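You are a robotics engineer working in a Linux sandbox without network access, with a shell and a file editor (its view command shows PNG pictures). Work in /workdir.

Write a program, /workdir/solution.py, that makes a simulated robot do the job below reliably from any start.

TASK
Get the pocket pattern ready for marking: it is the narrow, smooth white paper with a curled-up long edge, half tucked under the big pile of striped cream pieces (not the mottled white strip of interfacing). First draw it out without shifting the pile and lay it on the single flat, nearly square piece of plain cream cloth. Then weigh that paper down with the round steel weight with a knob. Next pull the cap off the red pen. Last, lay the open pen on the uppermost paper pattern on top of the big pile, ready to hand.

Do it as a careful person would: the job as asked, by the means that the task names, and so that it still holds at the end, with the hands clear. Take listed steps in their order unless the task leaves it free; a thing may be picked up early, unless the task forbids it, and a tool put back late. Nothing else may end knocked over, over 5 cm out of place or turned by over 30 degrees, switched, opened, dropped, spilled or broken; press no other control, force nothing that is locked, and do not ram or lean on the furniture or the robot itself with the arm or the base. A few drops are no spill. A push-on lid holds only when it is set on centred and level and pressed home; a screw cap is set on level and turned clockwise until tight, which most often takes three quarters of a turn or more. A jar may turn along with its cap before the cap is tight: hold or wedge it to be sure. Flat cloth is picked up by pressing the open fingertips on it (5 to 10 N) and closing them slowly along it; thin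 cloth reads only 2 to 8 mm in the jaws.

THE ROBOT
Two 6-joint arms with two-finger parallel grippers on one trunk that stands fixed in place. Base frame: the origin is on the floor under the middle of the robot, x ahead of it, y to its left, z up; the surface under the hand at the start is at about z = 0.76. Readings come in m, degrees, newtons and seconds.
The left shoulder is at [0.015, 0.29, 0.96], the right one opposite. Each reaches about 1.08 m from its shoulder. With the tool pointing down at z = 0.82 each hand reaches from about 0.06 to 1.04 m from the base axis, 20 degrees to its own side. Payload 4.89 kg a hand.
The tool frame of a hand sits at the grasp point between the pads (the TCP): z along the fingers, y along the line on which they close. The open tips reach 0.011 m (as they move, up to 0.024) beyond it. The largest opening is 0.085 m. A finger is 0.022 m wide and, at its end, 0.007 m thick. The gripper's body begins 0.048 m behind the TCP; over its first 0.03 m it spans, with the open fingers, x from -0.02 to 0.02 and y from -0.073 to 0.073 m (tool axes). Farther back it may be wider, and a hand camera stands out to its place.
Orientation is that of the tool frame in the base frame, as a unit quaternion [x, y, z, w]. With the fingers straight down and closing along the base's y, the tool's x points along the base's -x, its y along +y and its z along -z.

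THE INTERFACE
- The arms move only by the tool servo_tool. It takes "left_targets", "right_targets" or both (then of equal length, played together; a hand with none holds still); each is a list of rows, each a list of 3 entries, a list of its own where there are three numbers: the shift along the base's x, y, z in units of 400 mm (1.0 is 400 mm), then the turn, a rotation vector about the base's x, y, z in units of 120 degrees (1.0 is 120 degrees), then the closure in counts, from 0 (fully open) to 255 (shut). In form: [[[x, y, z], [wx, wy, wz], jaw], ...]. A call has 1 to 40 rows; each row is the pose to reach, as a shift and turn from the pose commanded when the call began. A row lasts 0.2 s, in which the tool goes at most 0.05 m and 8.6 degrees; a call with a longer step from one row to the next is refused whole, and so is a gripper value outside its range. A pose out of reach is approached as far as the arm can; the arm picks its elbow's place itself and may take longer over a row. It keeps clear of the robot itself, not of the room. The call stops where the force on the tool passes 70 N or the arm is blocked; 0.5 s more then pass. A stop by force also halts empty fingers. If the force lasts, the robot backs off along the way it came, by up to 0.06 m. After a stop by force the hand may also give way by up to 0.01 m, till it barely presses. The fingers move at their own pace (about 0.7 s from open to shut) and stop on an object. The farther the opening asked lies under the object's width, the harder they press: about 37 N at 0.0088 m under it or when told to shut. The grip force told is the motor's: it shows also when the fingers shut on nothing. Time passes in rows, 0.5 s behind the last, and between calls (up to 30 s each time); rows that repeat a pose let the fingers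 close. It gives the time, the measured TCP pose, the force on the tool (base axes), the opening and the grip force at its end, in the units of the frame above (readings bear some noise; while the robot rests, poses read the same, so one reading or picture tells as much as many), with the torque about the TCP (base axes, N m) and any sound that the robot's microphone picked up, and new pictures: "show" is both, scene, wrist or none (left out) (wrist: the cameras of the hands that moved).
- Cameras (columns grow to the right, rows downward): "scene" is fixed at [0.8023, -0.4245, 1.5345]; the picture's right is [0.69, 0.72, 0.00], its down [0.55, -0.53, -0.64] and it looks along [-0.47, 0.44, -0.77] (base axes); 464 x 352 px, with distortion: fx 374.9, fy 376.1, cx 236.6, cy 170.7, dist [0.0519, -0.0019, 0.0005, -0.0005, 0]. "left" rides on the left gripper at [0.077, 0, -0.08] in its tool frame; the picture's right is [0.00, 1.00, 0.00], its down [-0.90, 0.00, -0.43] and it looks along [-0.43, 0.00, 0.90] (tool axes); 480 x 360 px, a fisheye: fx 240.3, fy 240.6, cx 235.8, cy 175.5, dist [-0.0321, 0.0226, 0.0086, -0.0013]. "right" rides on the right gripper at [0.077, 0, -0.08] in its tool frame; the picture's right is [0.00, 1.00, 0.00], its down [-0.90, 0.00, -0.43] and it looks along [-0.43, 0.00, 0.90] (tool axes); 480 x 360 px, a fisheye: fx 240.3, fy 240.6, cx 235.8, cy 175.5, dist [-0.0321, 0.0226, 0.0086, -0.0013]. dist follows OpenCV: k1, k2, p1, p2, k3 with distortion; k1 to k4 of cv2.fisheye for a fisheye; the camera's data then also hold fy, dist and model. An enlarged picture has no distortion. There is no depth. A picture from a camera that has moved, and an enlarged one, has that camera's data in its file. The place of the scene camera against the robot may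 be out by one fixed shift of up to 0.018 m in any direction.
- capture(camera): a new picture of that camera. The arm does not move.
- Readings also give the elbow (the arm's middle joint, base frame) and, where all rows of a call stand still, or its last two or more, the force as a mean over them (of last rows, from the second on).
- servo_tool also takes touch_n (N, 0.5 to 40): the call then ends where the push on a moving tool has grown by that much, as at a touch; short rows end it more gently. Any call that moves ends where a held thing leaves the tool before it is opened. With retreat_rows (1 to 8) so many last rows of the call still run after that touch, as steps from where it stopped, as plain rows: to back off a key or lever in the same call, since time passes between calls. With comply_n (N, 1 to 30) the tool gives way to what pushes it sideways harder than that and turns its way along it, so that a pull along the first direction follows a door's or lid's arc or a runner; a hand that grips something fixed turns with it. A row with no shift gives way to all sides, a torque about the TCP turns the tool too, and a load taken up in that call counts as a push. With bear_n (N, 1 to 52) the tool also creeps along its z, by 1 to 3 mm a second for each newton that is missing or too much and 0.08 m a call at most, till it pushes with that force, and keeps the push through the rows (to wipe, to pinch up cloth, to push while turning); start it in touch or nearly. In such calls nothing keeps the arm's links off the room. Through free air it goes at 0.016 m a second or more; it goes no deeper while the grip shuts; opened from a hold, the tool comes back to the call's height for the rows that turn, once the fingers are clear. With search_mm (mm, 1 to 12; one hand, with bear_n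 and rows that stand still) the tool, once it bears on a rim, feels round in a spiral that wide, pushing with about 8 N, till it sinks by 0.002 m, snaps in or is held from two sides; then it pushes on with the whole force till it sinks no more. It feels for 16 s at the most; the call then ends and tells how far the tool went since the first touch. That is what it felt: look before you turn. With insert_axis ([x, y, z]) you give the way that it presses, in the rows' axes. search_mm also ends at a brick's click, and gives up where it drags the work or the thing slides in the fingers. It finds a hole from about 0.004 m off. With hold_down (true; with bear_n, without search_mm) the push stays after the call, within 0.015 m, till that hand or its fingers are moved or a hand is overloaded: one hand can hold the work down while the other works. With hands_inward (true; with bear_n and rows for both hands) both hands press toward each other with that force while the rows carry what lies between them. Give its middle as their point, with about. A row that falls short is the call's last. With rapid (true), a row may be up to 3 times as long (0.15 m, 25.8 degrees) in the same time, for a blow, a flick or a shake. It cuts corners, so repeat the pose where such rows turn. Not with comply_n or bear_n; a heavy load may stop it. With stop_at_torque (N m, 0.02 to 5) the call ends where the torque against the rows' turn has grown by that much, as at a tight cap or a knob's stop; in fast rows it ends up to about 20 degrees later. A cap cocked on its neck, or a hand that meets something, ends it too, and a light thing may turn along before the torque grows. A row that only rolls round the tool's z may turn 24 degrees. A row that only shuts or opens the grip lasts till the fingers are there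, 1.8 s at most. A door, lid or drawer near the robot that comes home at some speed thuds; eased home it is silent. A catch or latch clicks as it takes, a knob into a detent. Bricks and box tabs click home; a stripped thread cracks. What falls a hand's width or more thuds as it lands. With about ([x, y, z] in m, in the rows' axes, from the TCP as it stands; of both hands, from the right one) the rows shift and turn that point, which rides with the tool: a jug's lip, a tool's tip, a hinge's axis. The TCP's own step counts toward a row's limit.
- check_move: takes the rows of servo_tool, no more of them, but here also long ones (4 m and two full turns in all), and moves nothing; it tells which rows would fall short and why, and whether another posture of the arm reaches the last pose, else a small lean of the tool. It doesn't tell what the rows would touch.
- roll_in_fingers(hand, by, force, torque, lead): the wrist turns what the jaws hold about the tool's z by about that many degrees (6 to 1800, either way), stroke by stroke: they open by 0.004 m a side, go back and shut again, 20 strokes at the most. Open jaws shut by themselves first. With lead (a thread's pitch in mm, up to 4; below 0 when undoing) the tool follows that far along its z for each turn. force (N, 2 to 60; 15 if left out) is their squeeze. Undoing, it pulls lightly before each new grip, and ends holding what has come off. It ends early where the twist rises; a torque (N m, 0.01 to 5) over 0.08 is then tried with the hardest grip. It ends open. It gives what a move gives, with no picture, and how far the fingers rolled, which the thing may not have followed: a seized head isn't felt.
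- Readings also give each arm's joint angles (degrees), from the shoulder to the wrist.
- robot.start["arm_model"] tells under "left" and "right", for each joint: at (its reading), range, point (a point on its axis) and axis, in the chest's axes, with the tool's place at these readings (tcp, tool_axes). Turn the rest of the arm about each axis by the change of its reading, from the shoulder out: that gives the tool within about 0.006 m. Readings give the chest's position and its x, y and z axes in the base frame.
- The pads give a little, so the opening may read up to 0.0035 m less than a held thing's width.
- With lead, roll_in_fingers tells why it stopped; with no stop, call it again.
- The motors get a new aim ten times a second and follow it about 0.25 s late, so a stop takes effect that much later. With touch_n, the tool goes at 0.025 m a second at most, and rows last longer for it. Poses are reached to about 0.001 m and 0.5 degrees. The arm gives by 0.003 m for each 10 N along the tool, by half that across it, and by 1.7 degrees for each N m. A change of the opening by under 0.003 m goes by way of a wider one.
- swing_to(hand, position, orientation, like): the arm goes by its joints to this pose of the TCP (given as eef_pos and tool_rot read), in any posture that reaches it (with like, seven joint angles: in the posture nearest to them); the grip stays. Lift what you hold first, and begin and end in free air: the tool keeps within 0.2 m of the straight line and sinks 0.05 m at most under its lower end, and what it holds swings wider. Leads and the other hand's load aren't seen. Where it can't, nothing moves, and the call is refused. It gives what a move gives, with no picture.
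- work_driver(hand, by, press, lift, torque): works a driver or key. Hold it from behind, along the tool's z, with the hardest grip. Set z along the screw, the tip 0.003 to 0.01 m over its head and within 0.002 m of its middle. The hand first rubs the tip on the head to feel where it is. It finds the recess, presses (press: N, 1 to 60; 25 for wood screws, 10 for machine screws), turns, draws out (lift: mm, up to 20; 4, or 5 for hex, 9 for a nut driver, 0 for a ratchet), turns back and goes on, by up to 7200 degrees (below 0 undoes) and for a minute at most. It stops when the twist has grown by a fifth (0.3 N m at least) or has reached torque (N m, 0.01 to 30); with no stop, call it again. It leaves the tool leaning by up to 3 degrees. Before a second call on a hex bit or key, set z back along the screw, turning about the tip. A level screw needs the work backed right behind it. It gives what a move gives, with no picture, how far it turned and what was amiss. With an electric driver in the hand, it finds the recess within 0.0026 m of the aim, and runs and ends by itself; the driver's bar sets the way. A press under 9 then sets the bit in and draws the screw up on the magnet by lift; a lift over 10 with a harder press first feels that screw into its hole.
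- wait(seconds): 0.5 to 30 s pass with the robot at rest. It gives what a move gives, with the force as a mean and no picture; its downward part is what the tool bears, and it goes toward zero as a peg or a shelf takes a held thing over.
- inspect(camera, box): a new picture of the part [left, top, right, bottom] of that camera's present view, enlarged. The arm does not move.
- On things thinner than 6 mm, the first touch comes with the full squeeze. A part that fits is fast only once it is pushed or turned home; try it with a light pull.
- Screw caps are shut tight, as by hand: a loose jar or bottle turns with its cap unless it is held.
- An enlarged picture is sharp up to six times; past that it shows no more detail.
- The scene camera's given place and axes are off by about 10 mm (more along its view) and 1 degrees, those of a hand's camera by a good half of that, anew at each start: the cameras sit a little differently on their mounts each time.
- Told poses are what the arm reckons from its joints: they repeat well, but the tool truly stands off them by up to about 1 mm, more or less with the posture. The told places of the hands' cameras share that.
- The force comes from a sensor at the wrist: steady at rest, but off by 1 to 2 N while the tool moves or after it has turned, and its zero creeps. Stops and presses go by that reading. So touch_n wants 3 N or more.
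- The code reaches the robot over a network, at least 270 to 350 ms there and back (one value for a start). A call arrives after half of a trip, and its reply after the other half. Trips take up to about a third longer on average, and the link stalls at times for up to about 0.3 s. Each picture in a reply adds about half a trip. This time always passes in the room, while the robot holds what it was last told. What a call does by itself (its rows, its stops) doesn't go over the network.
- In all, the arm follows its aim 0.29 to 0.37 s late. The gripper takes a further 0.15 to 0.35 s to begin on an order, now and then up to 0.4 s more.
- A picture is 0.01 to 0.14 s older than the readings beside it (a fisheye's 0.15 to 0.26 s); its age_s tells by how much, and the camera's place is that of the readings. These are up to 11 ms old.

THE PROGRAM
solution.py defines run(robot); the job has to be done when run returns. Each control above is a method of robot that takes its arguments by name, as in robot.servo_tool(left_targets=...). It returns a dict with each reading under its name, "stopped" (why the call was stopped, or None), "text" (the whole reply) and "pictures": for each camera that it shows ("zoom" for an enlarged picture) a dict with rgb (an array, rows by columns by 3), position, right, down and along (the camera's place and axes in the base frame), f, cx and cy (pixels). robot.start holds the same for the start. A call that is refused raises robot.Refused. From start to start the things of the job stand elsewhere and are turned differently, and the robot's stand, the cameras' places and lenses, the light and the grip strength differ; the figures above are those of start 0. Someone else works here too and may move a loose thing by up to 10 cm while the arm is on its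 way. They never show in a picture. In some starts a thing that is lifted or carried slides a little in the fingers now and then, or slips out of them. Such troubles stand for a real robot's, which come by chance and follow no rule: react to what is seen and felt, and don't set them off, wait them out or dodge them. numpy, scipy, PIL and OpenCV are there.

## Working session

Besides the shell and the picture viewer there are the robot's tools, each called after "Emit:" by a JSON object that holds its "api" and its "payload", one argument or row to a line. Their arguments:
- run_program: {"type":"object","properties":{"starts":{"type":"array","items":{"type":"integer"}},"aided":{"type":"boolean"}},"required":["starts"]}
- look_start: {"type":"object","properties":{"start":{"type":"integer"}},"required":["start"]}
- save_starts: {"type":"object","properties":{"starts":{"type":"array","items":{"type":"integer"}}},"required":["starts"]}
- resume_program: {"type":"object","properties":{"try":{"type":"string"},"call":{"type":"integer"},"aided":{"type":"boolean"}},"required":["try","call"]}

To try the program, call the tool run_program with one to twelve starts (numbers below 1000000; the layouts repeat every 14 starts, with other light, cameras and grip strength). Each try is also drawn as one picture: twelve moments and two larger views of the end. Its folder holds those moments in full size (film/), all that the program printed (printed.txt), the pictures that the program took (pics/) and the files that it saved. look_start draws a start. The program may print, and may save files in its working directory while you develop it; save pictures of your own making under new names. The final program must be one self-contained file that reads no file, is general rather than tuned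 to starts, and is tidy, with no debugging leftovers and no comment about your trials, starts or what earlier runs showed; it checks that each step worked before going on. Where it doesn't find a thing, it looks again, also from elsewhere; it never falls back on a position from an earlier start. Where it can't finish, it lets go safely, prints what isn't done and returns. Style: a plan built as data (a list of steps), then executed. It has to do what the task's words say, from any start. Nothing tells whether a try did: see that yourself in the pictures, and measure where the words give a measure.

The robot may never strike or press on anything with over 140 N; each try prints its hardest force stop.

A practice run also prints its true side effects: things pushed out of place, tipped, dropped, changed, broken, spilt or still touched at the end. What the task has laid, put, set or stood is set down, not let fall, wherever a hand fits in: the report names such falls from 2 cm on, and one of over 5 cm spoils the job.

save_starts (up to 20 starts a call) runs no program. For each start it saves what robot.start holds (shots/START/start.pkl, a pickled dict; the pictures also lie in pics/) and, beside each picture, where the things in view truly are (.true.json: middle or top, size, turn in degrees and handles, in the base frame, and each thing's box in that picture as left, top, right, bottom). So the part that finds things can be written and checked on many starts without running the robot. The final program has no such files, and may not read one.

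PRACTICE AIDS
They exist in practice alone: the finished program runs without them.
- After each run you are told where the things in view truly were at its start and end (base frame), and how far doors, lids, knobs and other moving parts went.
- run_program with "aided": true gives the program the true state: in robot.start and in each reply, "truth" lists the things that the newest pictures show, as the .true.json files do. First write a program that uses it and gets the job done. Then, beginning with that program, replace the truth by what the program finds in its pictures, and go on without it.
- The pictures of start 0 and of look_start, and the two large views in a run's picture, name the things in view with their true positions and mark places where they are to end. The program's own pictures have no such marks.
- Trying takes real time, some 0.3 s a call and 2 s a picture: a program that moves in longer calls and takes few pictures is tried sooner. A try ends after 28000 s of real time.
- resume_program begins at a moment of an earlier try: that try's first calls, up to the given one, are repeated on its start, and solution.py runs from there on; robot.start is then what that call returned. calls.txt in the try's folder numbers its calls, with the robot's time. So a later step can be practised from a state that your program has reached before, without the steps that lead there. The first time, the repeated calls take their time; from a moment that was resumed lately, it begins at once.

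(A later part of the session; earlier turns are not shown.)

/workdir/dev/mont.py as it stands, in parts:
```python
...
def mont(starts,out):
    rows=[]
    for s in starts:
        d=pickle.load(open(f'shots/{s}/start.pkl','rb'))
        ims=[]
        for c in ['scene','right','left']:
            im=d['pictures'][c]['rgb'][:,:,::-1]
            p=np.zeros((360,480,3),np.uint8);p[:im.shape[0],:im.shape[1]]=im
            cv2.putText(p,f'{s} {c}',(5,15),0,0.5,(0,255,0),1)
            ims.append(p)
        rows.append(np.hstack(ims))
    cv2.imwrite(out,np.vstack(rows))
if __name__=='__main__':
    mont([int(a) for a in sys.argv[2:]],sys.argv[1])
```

View /workdir/dev/m0.png

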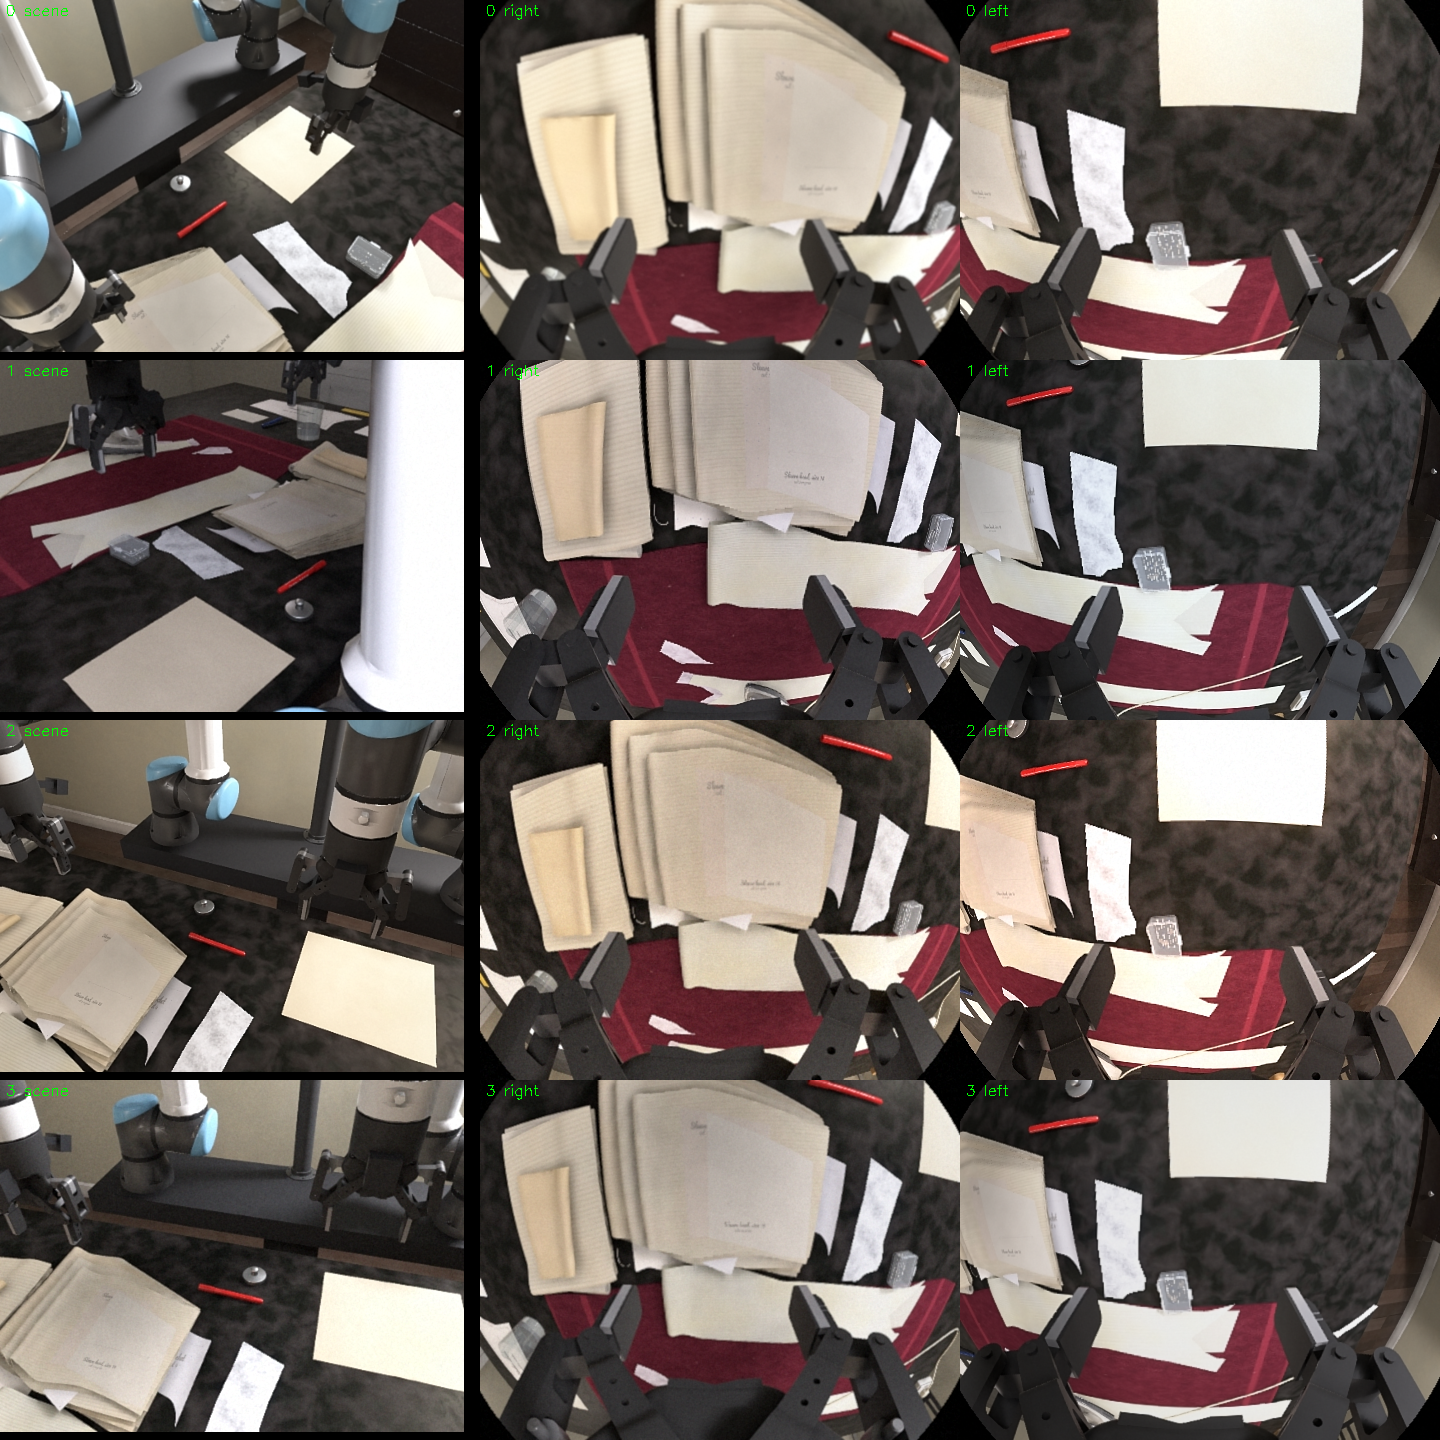

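View /workdir/dev/m1.png

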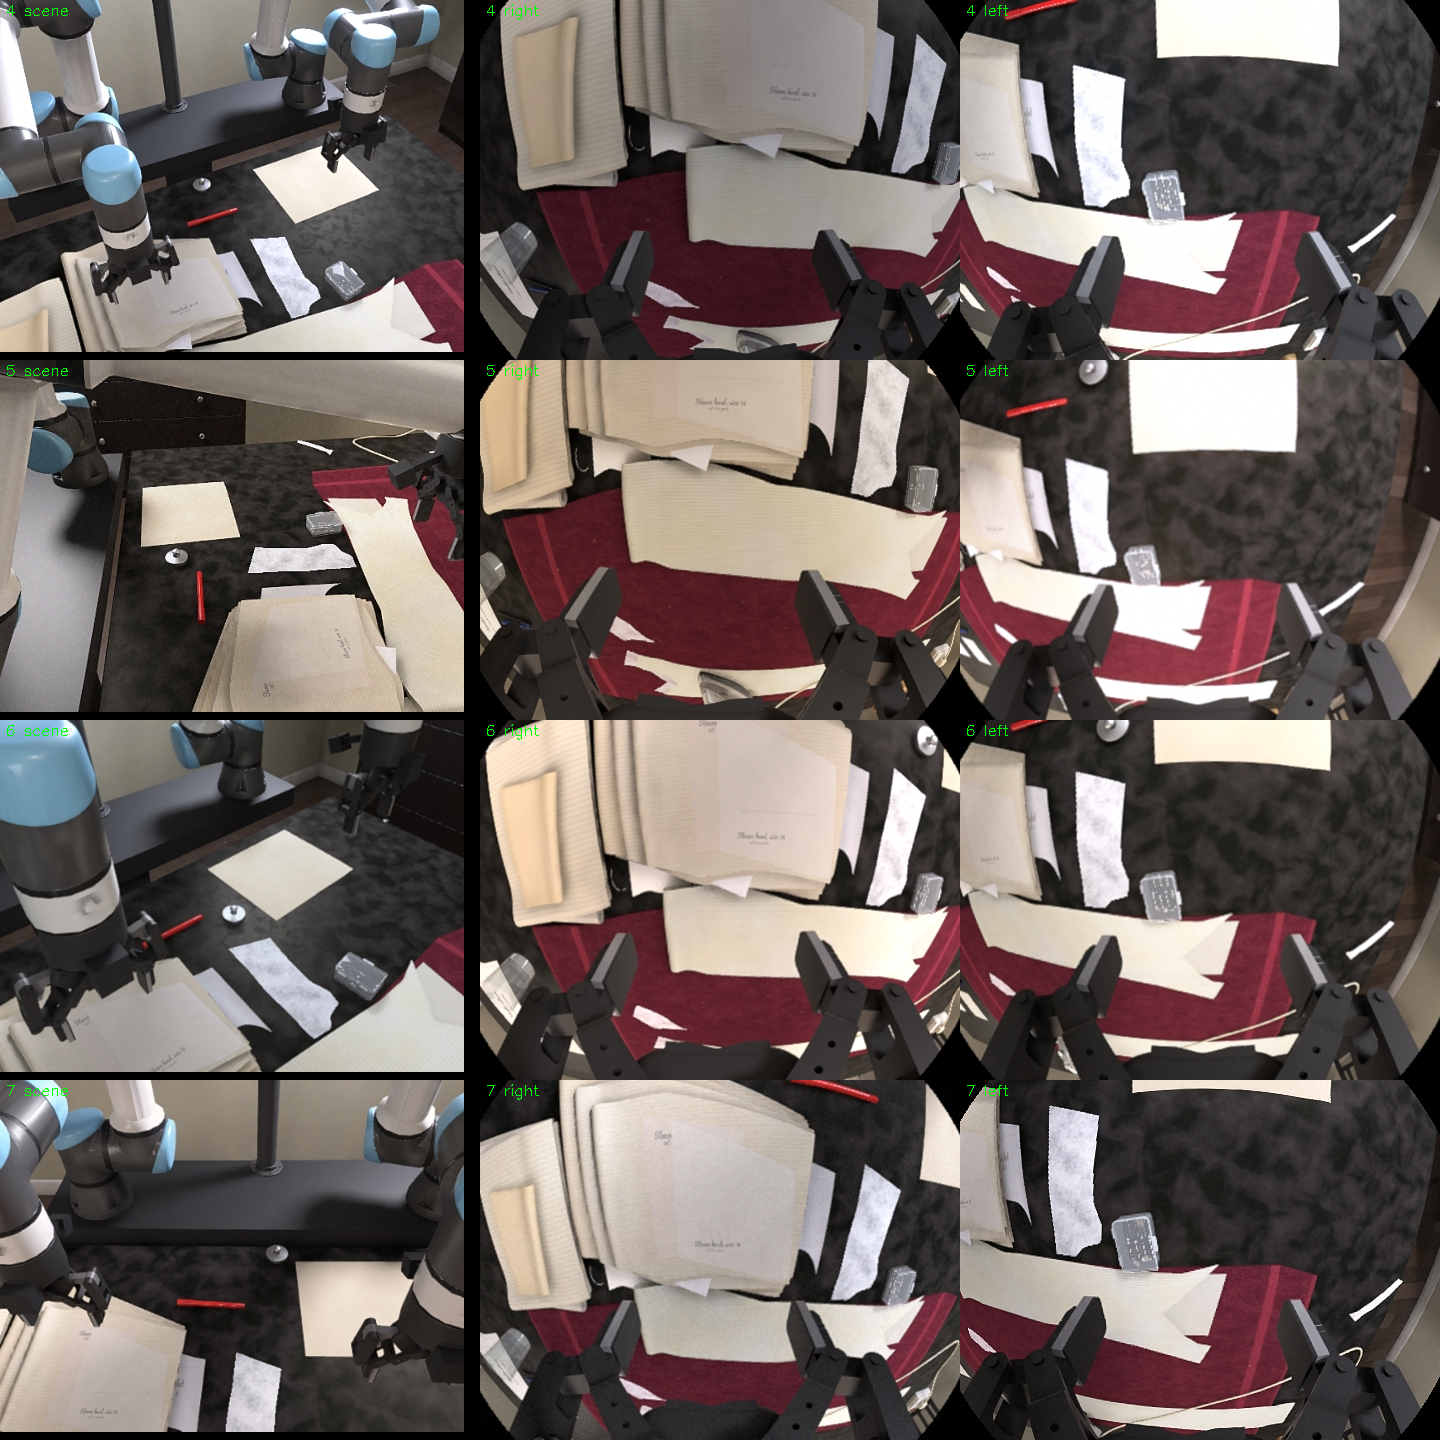

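View /workdir/dev/m3.png

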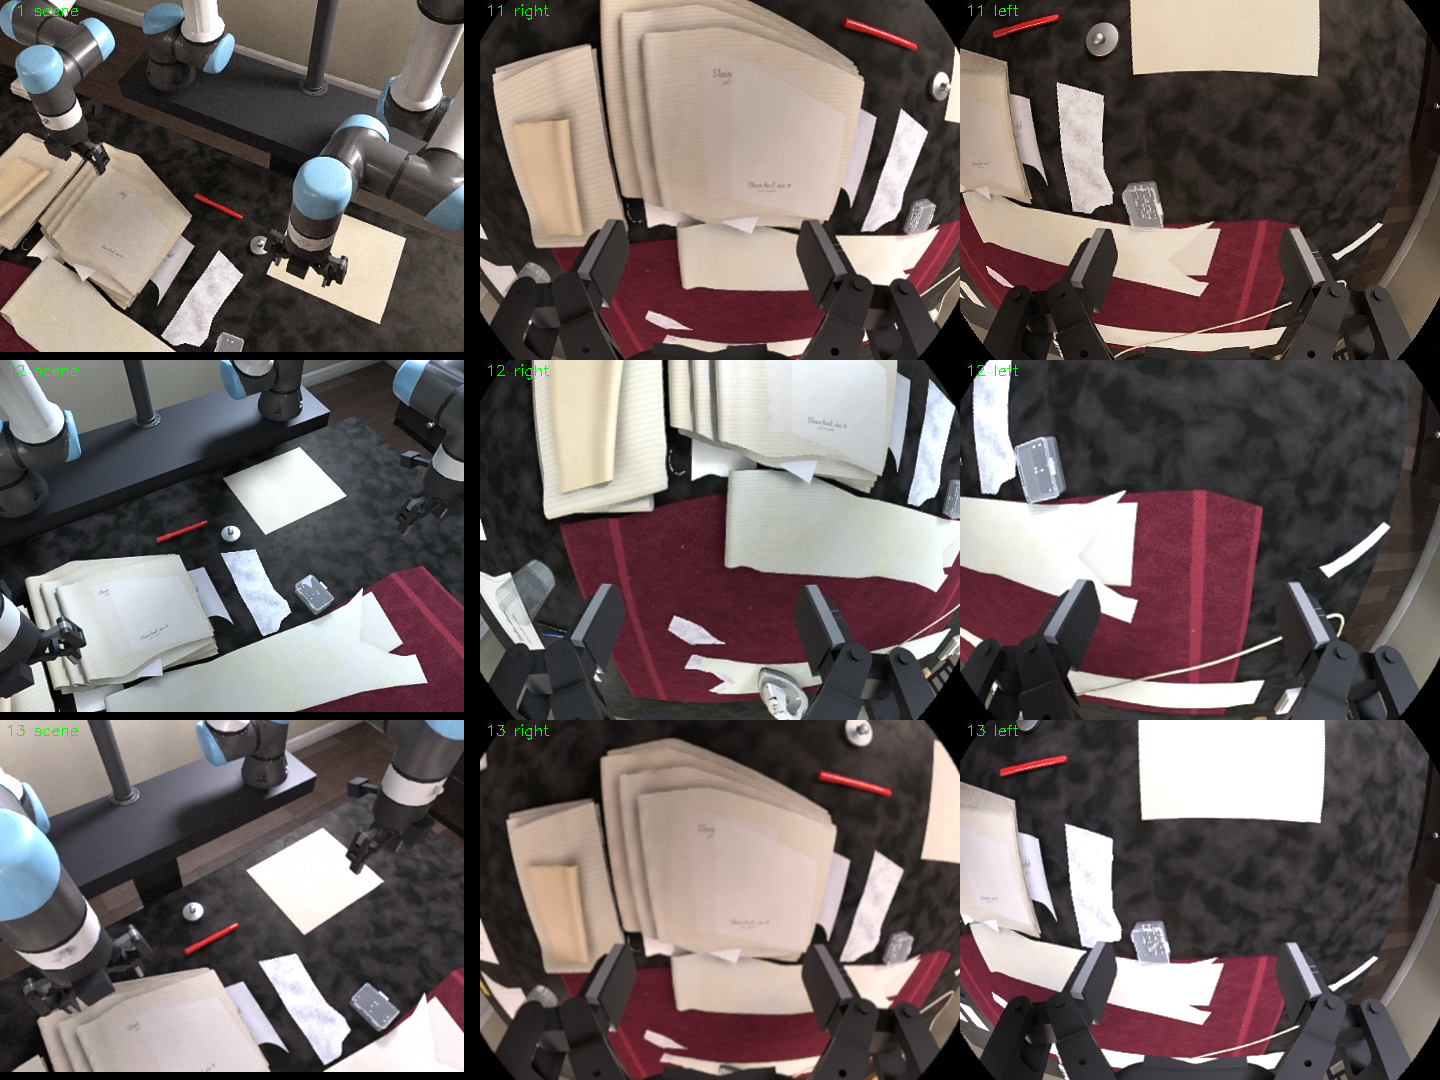

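```bash
cd /workdir; python3 - <<'E'
import json
for s in [3,7,9,10,13]:
    for c in ['scene','left','right']:
        for t in json.load(open(f'shots/{s}/pics/000_{c}.true.json'))['things']:
            if t['name'] in('pen cap','red fabric pen'): print(s,c,t)
for t in json.load(open(f'shots/3/pics/000_left.true.json'))['things']:
    if 'pin box' in t['name']: print(t)
E
```

```text
3 scene {'name': 'red fabric pen', 'centre': [0.407, -0.067, 0.766], 'size': [0.011, 0.01, 0.135], 'yaw': -180.0, 'tilt': 89, 'foot_top_z': [0.759, 0.773], 'box': [214, 208, 263, 224]}
3 scene {'name': 'pen cap', 'centre': [0.405, -0.125, 0.766], 'size': [0.013, 0.013, 0.034], 'yaw': 180.0, 'tilt': 89, 'foot_top_z': [0.759, 0.774], 'box': [199, 204, 215, 213]}
3 left {'name': 'red fabric pen', 'centre': [0.407, -0.067, 0.766], 'size': [0.011, 0.01, 0.135], 'yaw': -180.0, 'tilt': 89, 'foot_top_z': [0.759, 0.773], 'box': [82, 33, 141, 54]}
3 left {'name': 'pen cap', 'centre': [0.405, -0.125, 0.766], 'size': [0.013, 0.013, 0.034], 'yaw': 180.0, 'tilt': 89, 'foot_top_z': [0.759, 0.774], 'box': [67, 42, 88, 55]}
3 right {'name': 'red fabric pen', 'centre': [0.407, -0.067, 0.766], 'size': [0.011, 0.01, 0.135], 'yaw': -180.0, 'tilt': 89, 'foot_top_z': [0.759, 0.773], 'box': [347, 2, 403, 25]}
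3 right {'name': 'pen cap', 'centre': [0.405, -0.125, 0.766], 'size': [0.013, 0.013, 0.034], 'yaw': 180.0, 'tilt': 89, 'foot_top_z': [0.759, 0.774], 'box': [326, -4, 352, 9]}
7 scene {'name': 'red fabric pen', 'centre': [0.357, -0.117, 0.766], 'size': [0.011, 0.01, 0.135], 'yaw': -180.0, 'tilt': 89, 'foot_top_z': [0.759, 0.773], 'box': [193, 220, 245, 229]}
7 scene {'name': 'pen cap', 'centre': [0.355, -0.175, 0.766], 'size': [0.013, 0.013, 0.034], 'yaw': 180.0, 'tilt': 89, 'foot_top_z': [0.759, 0.774], 'box': [177, 219, 194, 226]}
7 left {'name': 'red fabric pen', 'centre': [0.357, -0.117, 0.766], 'size': [0.011, 0.01, 0.135], 'yaw': -180.0, 'tilt': 89, 'foot_top_z': [0.759, 0.773], 'box': [36, -48, 102, -14]}
7 left {'name': 'pen cap', 'centre': [0.355, -0.175, 0.766], 'size': [0.013, 0.013, 0.034], 'yaw': 180.0, 'tilt': 89, 'foot_top_z': [0.759, 0.774], 'box': [23, -31, 50, -10]}
7 right {'name': 'red fabric pen', 'centre': [0.357, -0.117, 0.766], 'size': [0.011, 0.01, 0.135], 'yaw': -180.0, 'tilt': 89, 'foot_top_z': [0.759, 0.773], 'box': [333, -2, 399, 24]}
7 right {'name': 'pen cap', 'centre': [0.355, -0.175, 0.766], 'size': [0.013, 0.013, 0.034], 'yaw': 180.0, 'tilt': 89, 'foot_top_z': [0.759, 0.774], 'box': [308, -8, 338, 7]}
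9 scene {'name': 'red fabric pen', 'centre': [0.407, -0.067, 0.766], 'size': [0.011, 0.01, 0.135], 'yaw': -180.0, 'tilt': 89, 'foot_top_z': [0.759, 0.773], 'box': [158, 211, 210, 219]}
9 scene {'name': 'pen cap', 'centre': [0.405, -0.125, 0.766], 'size': [0.013, 0.013, 0.034], 'yaw': 180.0, 'tilt': 89, 'foot_top_z': [0.759, 0.774], 'box': [141, 213, 158, 221]}
9 left {'name': 'red fabric pen', 'centre': [0.407, -0.067, 0.766], 'size': [0.011, 0.01, 0.135], 'yaw': -180.0, 'tilt': 89, 'foot_top_z': [0.759, 0.773], 'box': [14, -11, 68, 20]}
9 left {'name': 'pen cap', 'centre': [0.405, -0.125, 0.766], 'size': [0.013, 0.013, 0.034], 'yaw': 180.0, 'tilt': 89, 'foot_top_z': [0.759, 0.774], 'box': [2, 5, 24, 24]}
9 right {'name': 'red fabric pen', 'centre': [0.407, -0.067, 0.766], 'size': [0.011, 0.01, 0.135], 'yaw': -180.0, 'tilt': 89, 'foot_top_z': [0.759, 0.773], 'box': [310, 47, 375, 67]}
9 right {'name': 'pen cap', 'centre': [0.405, -0.125, 0.766], 'size': [0.013, 0.013, 0.034], 'yaw': 180.0, 'tilt': 89, 'foot_top_z': [0.759, 0.774], 'box': [285, 42, 312, 54]}
10 scene {'name': 'red fabric pen', 'centre': [0.457, -0.117, 0.766], 'size': [0.011, 0.01, 0.135], 'yaw': -180.0, 'tilt': 89, 'foot_top_z': [0.759, 0.773], 'box': [196, 232, 251, 238]}
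10 scene {'name': 'pen cap', 'centre': [0.455, -0.175, 0.766], 'size': [0.013, 0.013, 0.034], 'yaw': 180.0, 'tilt': 89, 'foot_top_z': [0.759, 0.774], 'box': [179, 231, 196, 238]}
10 left {'name': 'red fabric pen', 'centre': [0.457, -0.117, 0.766], 'size': [0.011, 0.01, 0.135], 'yaw': -180.0, 'tilt': 89, 'foot_top_z': [0.759, 0.773], 'box': [85, 57, 145, 76]}
10 left {'name': 'pen cap', 'centre': [0.455, -0.175, 0.766], 'size': [0.013, 0.013, 0.034], 'yaw': 180.0, 'tilt': 89, 'foot_top_z': [0.759, 0.774], 'box': [70, 65, 89, 77]}
10 right {'name': 'red fabric pen', 'centre': [0.457, -0.117, 0.766], 'size': [0.011, 0.01, 0.135], 'yaw': -180.0, 'tilt': 89, 'foot_top_z': [0.759, 0.773], 'box': [342, 28, 407, 54]}
10 right {'name': 'pen cap', 'centre': [0.455, -0.175, 0.766], 'size': [0.013, 0.013, 0.034], 'yaw': 180.0, 'tilt': 89, 'foot_top_z': [0.759, 0.774], 'box': [316, 22, 346, 37]}
13 scene {'name': 'red fabric pen', 'centre': [0.457, -0.017, 0.766], 'size': [0.011, 0.01, 0.135], 'yaw': -180.0, 'tilt': 89, 'foot_top_z': [0.759, 0.773], 'box': [198, 203, 238, 227]}
13 scene {'name': 'pen cap', 'centre': [0.455, -0.075, 0.766], 'size': [0.013, 0.013, 0.034], 'yaw': 180.0, 'tilt': 89, 'foot_top_z': [0.759, 0.774], 'box': [184, 223, 200, 235]}
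13 left {'name': 'red fabric pen', 'centre': [0.457, -0.017, 0.766], 'size': [0.011, 0.01, 0.135], 'yaw': -180.0, 'tilt': 89, 'foot_top_z': [0.759, 0.773], 'box': [51, 32, 109, 56]}
13 left {'name': 'pen cap', 'centre': [0.455, -0.075, 0.766], 'size': [0.013, 0.013, 0.034], 'yaw': 180.0, 'tilt': 89, 'foot_top_z': [0.759, 0.774], 'box': [38, 44, 59, 58]}
13 right {'name': 'red fabric pen', 'centre': [0.457, -0.017, 0.766], 'size': [0.011, 0.01, 0.135], 'yaw': -180.0, 'tilt': 89, 'foot_top_z': [0.759, 0.773], 'box': [358, 56, 412, 77]}
13 right {'name': 'pen cap', 'centre': [0.455, -0.075, 0.766], 'size': [0.013, 0.013, 0.034], 'yaw': 180.0, 'tilt': 89, 'foot_top_z': [0.759, 0.774], 'box': [337, 50, 362, 63]}
{'name': 'pin box lid', 'centre': [0.733, 0.124, 0.79], 'handles': [[0.729, 0.153, 0.789]], 'moves': 'turns', 'axis': [0.99, 0.12, 0.0], 'pivot': [0.736, 0.095, 0.788], 'now': -0.0, 'shut_open': [0.0, 175.0], 'box': [196, 196, 233, 234]}
{'name': 'pin box', 'centre': [0.733, 0.124, 0.773], 'size': [0.078, 0.053, 0.027], 'yaw': -173.0, 'tilt': 0, 'foot_top_z': [0.76, 0.787], 'box': [198, 191, 232, 233]}
```

```bash
cd /workdir; cat > dev/lib0.py <<'E'
import numpy as np, cv2, pickle, time
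from scipy.spatial.transform import Rotation as Rot

DOWN = Rot.from_quat([0, 1, 0, 0])
def orient(yaw=0.0, pitch=0.0, roll=0.0):
    """yaw about base z; pitch about tool y; roll about tool x (degrees)"""
    return Rot.from_euler('z', yaw, degrees=True) * DOWN * Rot.from_euler('YX', [pitch, roll], degrees=True)
def counts(gap):
    return float(np.clip(255 * (1 - gap / 0.085), 0, 255))

class Bot:
    def __init__(s, robot):
        s.r = robot; s.last = robot.start
        s.jaw = {h: (255 if robot.start[h+'_grip_force'] > 5 else counts(robot.start[h+'_finger_gap'])) for h in ('left', 'right')}
        s.n = 0
    def pos(s, h): return np.array(s.last[h + '_eef_pos'])
    def rot(s, h): return Rot.from_quat(s.last[h + '_tool_rot'])
    def gap(s, h): return s.last[h + '_finger_gap']
    def force(s, h): return np.array(s.last[h + '_contact_force'])
    def rep(s, h, tag=''):
        l = s.last
        print(f"[{l['clock']:.1f}] {tag} {h} p={np.round(s.pos(h),4).tolist()} F={l[h+'_contact_force']} T={l[h+'_ft_torque']} gap={l[h+'_finger_gap']} gf={l[h+'_grip_force']} stop={l['stopped']}")
    def servo(s, rows, **kw):
        s.last = s.r.servo_tool(**{h + '_targets': r for h, r in rows.items()}, **kw)
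        for h, r in rows.items(): s.jaw[h] = r[-1][2]
        return s.last
    def go(s, goals, step=0.04, turn=8.0, hold=0, **kw):
        """goals: hand -> (pos or None, rot or None, jaw or None)"""
        d = {}
        n = 1
        for h, (p, R, j) in goals.items():
            dp = np.zeros(3) if p is None else np.array(p) - s.pos(h)
            dr = np.zeros(3) if R is None else (R * s.rot(h).inv()).as_rotvec(degrees=True)
            d[h] = (dp, dr, s.jaw[h] if j is None else j)
            n = max(n, int(np.ceil(np.linalg.norm(dp) / step)), int(np.ceil(np.linalg.norm(dr) / turn)))
        assert n + hold <= 40, n
        rows = {h: [[(dp * min(k / n, 1) / 0.4).tolist(), (dr * min(k / n, 1) / 120).tolist(), j] for k in range(1, n + 1 + hold)] for h, (dp, dr, j) in d.items()}
        return s.servo(rows, **kw)
    def move(s, h, p=None, R=None, jaw=None, **kw):
        return s.go({h: (p, R, jaw)}, **kw)
    def shift(s, h, d, jaw=None, **kw):
        return s.go({h: (s.pos(h) + d, None, jaw)}, **kw)
    def cap(s, cam, tag=None):
        r = s.r.capture(camera=cam)
        p = r['pictures'][cam]
        if 'truth' in r: s.truth = r['truth']
        return p
    def zoom(s, cam, box):
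        r = s.r.inspect(camera=cam, box=[int(round(b)) for b in box])
        return r['pictures']['zoom']

def project(pic, P):
    P = np.atleast_2d(np.asarray(P, float)) - pic['position']
    x, y, z = P @ pic['right'], P @ pic['down'], P @ pic['along']
    m = pic.get('model'); d = pic.get('dist')
    if m == 'fisheye':
        r = np.hypot(x, y); t = np.arctan2(r, z)
        td = t * (1 + d[0]*t**2 + d[1]*t**4 + d[2]*t**6 + d[3]*t**8)
        a, b = td * x / np.maximum(r, 1e-9), td * y / np.maximum(r, 1e-9)
    else:
        a, b = x / z, y / z
        if m == 'radial':
            r2 = a*a + b*b; k = 1 + d[0]*r2 + d[1]*r2**2 + d[4]*r2**3
            a, b = a*k + 2*d[2]*a*b + d[3]*(r2 + 2*a*a), b*k + d[2]*(r2 + 2*b*b) + 2*d[3]*a*b
    return np.stack([pic['cx'] + pic['f'] * a, pic['cy'] + pic.get('fy', pic['f']) * b], -1)

def zoom_at(b, cam, pic, P, half):
    u, v = project(pic, P)[0]
    H, W = pic['rgb'].shape[:2]
    u = np.clip(u, half, W - half); v = np.clip(v, half*.75, H - half*.75)
    return b.zoom(cam, [u - half, v - half*.75, u + half, v + half*.75])
def thing(truth, name):
    if isinstance(truth, dict): truth = truth.get('things', truth)
    for t in truth:
        if t['name'] == name: return t
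E
cat > dev/e1.py <<'E'
def run(robot):
    b = Bot(robot)
    print(type(robot.start.get('truth')), str(robot.start.get('truth'))[:300])
    t0 = time.time()
    # paper from above
    b.move('left', [0.64, -0.10, 0.88], orient(0)); b.rep('left')
    print(b.last['text'])
    p = b.cap('left')
    z = zoom_at(b, 'left', p, [0.6, -0.14, 0.765], 140)
    print({k: v for k, v in z.items() if k != 'rgb'}, z['rgb'].shape)
    # paper from the near end, low
    b.move('left', [0.47, -0.12, 0.83], orient(0, -25)); b.rep('left')
    p = b.cap('left')
    zoom_at(b, 'left', p, [0.56, -0.13, 0.765], 60)
    # pen from above
    b.move('left', [0.44, -0.12, 0.85], orient(0)); b.rep('left')
    p = b.cap('left')
    zoom_at(b, 'left', p, [0.407, -0.125, 0.766], 130)
    zoom_at(b, 'left', p, [0.405, -0.17, 0.766], 50)
    zoom_at(b, 'left', p, [0.405, -0.065, 0.766], 50)
    b.move('left', [0.28, -0.095, 0.85], orient(0)); b.rep('left')
    p = b.cap('left')
    zoom_at(b, 'left', p, [0.289, -0.095, 0.775], 60)
    s = b.cap('scene')
    b.move('left', [0.45, 0.1, 0.95], orient(0)); b.rep('left')
    zoom_at(b, 'scene', s, [0.6, -0.14, 0.765], 60)
    zoom_at(b, 'scene', s, [0.289, -0.095, 0.775], 30)
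    print(time.time() - t0)
E
cat dev/lib0.py dev/e1.py > solution.py
```

```text
(no output)
```

Emit:
{"api": "run_program", "payload": {
  "starts": [0],
  "aided": true
}}

```text
start 0: the program ran to its end; ended at 18 s after 18 calls; force stops 0; side effects: none; picture: runs/002_start0/film.png
truly, at the start (base frame, m): pocket pattern middle [0.599, -0.153, 0.761], its own corners [[0.653, -0.184, 0.76], [0.706, -0.125, 0.762], [0.536, -0.121, 0.768], [0.513, -0.194, 0.76]], 100% lying open; pressing cloth middle [0.397, 0.207, 0.76], its own corners [[0.52, 0.07, 0.76], [0.514, 0.349, 0.76], [0.275, 0.345, 0.761], [0.28, 0.065, 0.761]], 100% lying open; pattern weight middle [0.289, -0.095, 0.775], turned -175.0 degrees; red fabric pen middle [0.407, -0.117, 0.766], turned -180.0 degrees; sleeve head pattern middle [0.595, -0.266, 0.783], its own corners [[0.664, -0.345, 0.783], [0.701, -0.182, 0.783], [0.538, -0.189, 0.783], [0.474, -0.348, 0.783]], 100% lying open; folded front panel middle [0.55, -0.364, 0.772], its own corners [[0.724, -0.179, 0.767], [0.734, -0.184, 0.769], [0.472, -0.169, 0.77], [0.466, -0.168, 0.767]], 53% lying open; sleeve vent pattern middle [0.571, -0.318, 0.783], its own corners [[0.664, -0.376, 0.783], [0.673, -0.254, 0.783], [0.489, -0.258, 0.783], [0.464, -0.386, 0.783]], 100% lying open; folded side panel middle [0.563, -0.349, 0.777], its own corners [[0.711, -0.179, 0.772], [0.721, -0.184, 0.775], [0.477, -0.169, 0.775], [0.471, -0.169, 0.773]], 54% lying open; folded top sleeve middle [0.572, -0.331, 0.782], its own corners [[0.701, -0.173, 0.777], [0.712, -0.178, 0.78], [0.485, -0.163, 0.781], [0.479, -0.163, 0.778]], 54% lying open; folded back panel middle [0.548, -0.361, 0.763], its own corners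 [[0.736, -0.182, 0.761], [0.746, -0.186, 0.764], [0.466, -0.172, 0.764], [0.46, -0.171, 0.761]], 55% lying open; cuff pattern middle [0.657, -0.435, 0.76], its own corners [[0.739, -0.483, 0.76], [0.72, -0.388, 0.76], [0.582, -0.389, 0.76], [0.588, -0.478, 0.76]], 100% lying open; collar pattern middle [0.666, -0.323, 0.777], its own corners [[0.712, -0.356, 0.777], [0.735, -0.308, 0.777], [0.615, -0.275, 0.777], [0.602, -0.352, 0.777]], 100% lying open; pin box lid middle [0.733, 0.074, 0.79], turned to -0.0 degrees (shut 0.0, open 175.0); folded pocket bag middle [0.63, -0.617, 0.803], its own corners [[0.53, -0.689, 0.798], [0.532, -0.678, 0.8], [0.734, -0.676, 0.81], [0.733, -0.687, 0.808]], 54% lying open; folded suiting middle [0.635, -0.618, 0.789], its own corners [[0.446, -0.524, 0.776], [0.442, -0.527, 0.786], [0.465, -0.721, 0.791], [0.475, -0.72, 0.783]], 52% lying open; interfacing strip middle [0.643, -0.03, 0.761], its own corners [[0.759, -0.081, 0.764], [0.74, 0.008, 0.76], [0.548, 0.022, 0.762], [0.516, -0.063, 0.761]], 100% lying open
truly, at the end (base frame, m): pocket pattern middle [0.599, -0.153, 0.761], its own corners [[0.653, -0.184, 0.76], [0.706, -0.125, 0.762], [0.536, -0.121, 0.768], [0.513, -0.194, 0.76]], 100% lying open; pressing cloth middle [0.397, 0.207, 0.76], its own corners [[0.52, 0.07, 0.76], [0.514, 0.349, 0.76], [0.275, 0.345, 0.761], [0.28, 0.065, 0.761]], 100% lying open; pattern weight middle [0.289, -0.095, 0.775], turned -175.0 degrees; red fabric pen middle [0.407, -0.117, 0.766], turned -180.0 degrees; sleeve head pattern middle [0.595, -0.266, 0.783], its own corners [[0.664, -0.345, 0.783], [0.701, -0.182, 0.783], [0.538, -0.189, 0.783], [0.474, -0.348, 0.783]], 100% lying open; folded front panel middle [0.55, -0.364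, 0.772], its own corners [[0.724, -0.179, 0.767], [0.734, -0.184, 0.769], [0.472, -0.169, 0.77], [0.466, -0.168, 0.767]], 53% lying open; sleeve vent pattern middle [0.571, -0.318, 0.783], its own corners [[0.664, -0.376, 0.783], [0.673, -0.254, 0.783], [0.489, -0.258, 0.783], [0.464, -0.386, 0.783]], 100% lying open; folded side panel middle [0.563, -0.349, 0.777], its own corners [[0.711, -0.179, 0.772], [0.721, -0.184, 0.775], [0.477, -0.169, 0.775], [0.471, -0.169, 0.773]], 54% lying open; folded top sleeve middle [0.572, -0.331, 0.782], its own corners [[0.701, -0.173, 0.777], [0.712, -0.178, 0.78], [0.485, -0.163, 0.781], [0.479, -0.163, 0.778]], 54% lying open; folded back panel middle [0.548, -0.361, 0.763], its own corners [[0.736, -0.182, 0.761], [0.746, -0.186, 0.764], [0.466, -0.172, 0.764], [0.46, -0.171, 0.761]], 55% lying open; cuff pattern middle [0.657, -0.435, 0.76], its own corners [[0.739, -0.483, 0.76], [0.72, -0.388, 0.76], [0.582, -0.389, 0.76], [0.588, -0.478, 0.76]], 100% lying open; collar pattern middle [0.666, -0.323, 0.777], its own corners [[0.712, -0.356, 0.777], [0.735, -0.308, 0.777], [0.615, -0.275, 0.777], [0.602, -0.352, 0.777]], 100% lying open; folded pocket bag middle [0.63, -0.617, 0.803], its own corners [[0.53, -0.689, 0.798], [0.532, -0.678, 0.8], [0.734, -0.676, 0.81], [0.733, -0.687, 0.808]], 54% lying open; folded suiting middle [0.635, -0.618, 0.789], its own corners [[0.446, -0.524, 0.776], [0.442, -0.527, 0.786], [0.465, -0.721, 0.791], [0.475, -0.72, 0.783]], 52% lying open; interfacing strip middle [0.643, -0.03, 0.761], its own corners [[0.759, -0.081, 0.764], [0.74, 0.008, 0.76], [0.548, 0.022, 0.762], [0.516, -0.063, 0.761]], 100% lying open; folded lining middle [0.633, -0.642, 0.77], its own corners [[0.437, -0.541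, 0.765], [0.447, -0.544, 0.773], [0.443, -0.741, 0.774], [0.433, -0.741, 0.765]], 54% lying open
truly, parts that move: pin box lid turns from 0 (shut) to 175 (open) degrees: -0 at the start, -0 to -0 on the way, -0 at the end
<class 'list'> [{'name': 'pocket pattern', 'centre': [0.599, -0.153, 0.761], 'corners': [[0.536, -0.121, 0.768], [0.513, -0.194, 0.76], [0.653, -0.184, 0.76], [0.706, -0.125, 0.762]], 'top_z': 0.768, 'own_corners': [[0.653, -0.184, 0.76], [0.706, -0.125, 0.762], [0.536, -0.121, 0.768], [0.513, -0.194, 0.76]], 'lie
[2.2]  left p=[0.6401, -0.1002, 0.8798] F=[-0.2, 0.4, 0.3] T=[-0.07, -0.02, 0.0] gap=0.0851 gf=0.0 stop=None
clock: 2.2
left_eef_pos: [0.6401, -0.1002, 0.8798]
left_tool_rot: [0.001, 1.0, 0.001, 0.0]
left_contact_force: [-0.2, 0.4, 0.3]
left_ft_torque: [-0.07, -0.02, 0.0]
left_finger_gap: 0.0851
left_grip_force: 0.0
left_joint angles: [32.0, 45.1, 0.0, 65.5, 110.5, 90.1, 31.9]
left_elbow: [0.3121, 0.254, 1.2602]
right_eef_pos: [0.5603, -0.4378, 0.9898]
right_tool_rot: [0.001, 1.0, 0.0, 0.001]
right_contact_force: [0.3, -0.2, 0.2]
right_ft_torque: [0.02, 0.05, -0.03]
right_finger_gap: 0.0851
right_grip_force: 0.0
right_joint angles: [-17.6, 2.9, 0.0, 110.1, 113.0, 90.0, -17.5]
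right_elbow: [0.0821, -0.42, 1.384]
left joints allow a turn about the tool's z of: [200.0, -140.0]
chest position: [-0.0002, 0.0001, 0.96]
chest axes: [[1.0, -0.0001, 0.0], [0.0001, 1.0, 0.0001], [0.0, -0.0001, 1.0]]
{'position': array([ 0.5628, -0.099 ,  0.9598]), 'right': array([ 1.8e-03,  1.0e+00, -4.0e-04]), 'down': array([ 0.9022, -0.0014,  0.4315]), 'along': array([ 0.4315, -0.0011, -0.9022]), 'f': 269.4, 'cx': 347.6, 'cy': 359.4, 'age_s': 0.214} (480, 480, 3)
[5.2]  left p=[0.4699, -0.1196, 0.8304] F=[-0.3, 0.5, -0.7] T=[-0.05, -0.08, 0.01] gap=0.0851 gf=0.0 stop=None
[8.2]  left p=[0.4398, -0.1206, 0.8501] F=[0.0, 0.1, -0.7] T=[0.0, -0.01, -0.02] gap=0.0851 gf=0.0 stop=None
[12.3]  left p=[0.2802, -0.0948, 0.8497] F=[-0.2, 0.0, 0.1] T=[0.01, -0.04, -0.01] gap=0.0851 gf=0.1 stop=None
[16.7]  left p=[0.45, 0.1001, 0.9499] F=[-0.3, -0.1, -0.1] T=[0.01, -0.05, 0.0] gap=0.0851 gf=0.2 stop=None
29.062461614608765
```

```bash
cd /workdir; ls runs/002_start0 runs/002_start0/pics; cat runs/002_start0/calls.txt | head -30; cat > dev/tile.py <<'E'
import sys,cv2,numpy as np,glob,os
def tile(files,out,cols=3,size=(480,480)):
    ims=[]
    for f in files:
        im=cv2.imread(f); p=np.zeros((size[1],size[0],3),np.uint8)
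        k=min(size[0]/im.shape[1],size[1]/im.shape[0])
        if abs(k-1)>.05: im=cv2.resize(im,None,fx=k,fy=k,interpolation=cv2.INTER_AREA if k<1 else cv2.INTER_CUBIC)
        im=im[:size[1],:size[0]]
        p[:im.shape[0],:im.shape[1]]=im
        cv2.putText(p,os.path.basename(f)[:-4],(5,15),0,0.5,(0,255,0),1); ims.append(p)
    while len(ims)%cols: ims.append(np.zeros_like(ims[0]))
    cv2.imwrite(out,np.vstack([np.hstack(ims[i:i+cols]) for i in range(0,len(ims),cols)]))
if __name__=='__main__':
    cols=int(sys.argv[1]); w,h=map(int,sys.argv[2].split('x'))
    tile(sys.argv[3:],'dev/t.png',cols,(w,h))
E
python3 dev/tile.py 3 480x400 $(ls runs/002_start0/pics/*.png | grep -v 000_)
```

```text
runs/002_start0:
calls.txt
film
film.png
pics
printed.txt
solution.py

runs/002_start0/pics:
000_left.json
000_left.png
000_right.json
000_right.png
000_scene.json
000_scene.png
002_left.json
002_left.png
003_zoom.json
003_zoom.png
006_left.json
006_left.png
007_zoom.json
007_zoom.png
009_left.json
009_left.png
010_zoom.json
010_zoom.png
011_zoom.json
011_zoom.png
012_zoom.json
012_zoom.png
015_left.json
015_left.png
016_zoom.json
016_zoom.png
017_scene.json
017_scene.png
019_zoom.json
019_zoom.png
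020_zoom.json
020_zoom.png
1 2.2 s servo_tool
2 2.6 s capture
3 3.1 s inspect
4 5.2 s servo_tool
5 5.6 s capture
6 6.1 s inspect
7 8.2 s servo_tool
8 8.5 s capture
9 9.0 s inspect
10 9.6 s inspect
11 10.1 s inspect
12 12.3 s servo_tool
13 12.7 s capture
14 13.2 s inspect
15 13.8 s capture
16 16.7 s servo_tool
17 17.1 s inspect
18 17.6 s inspect
```

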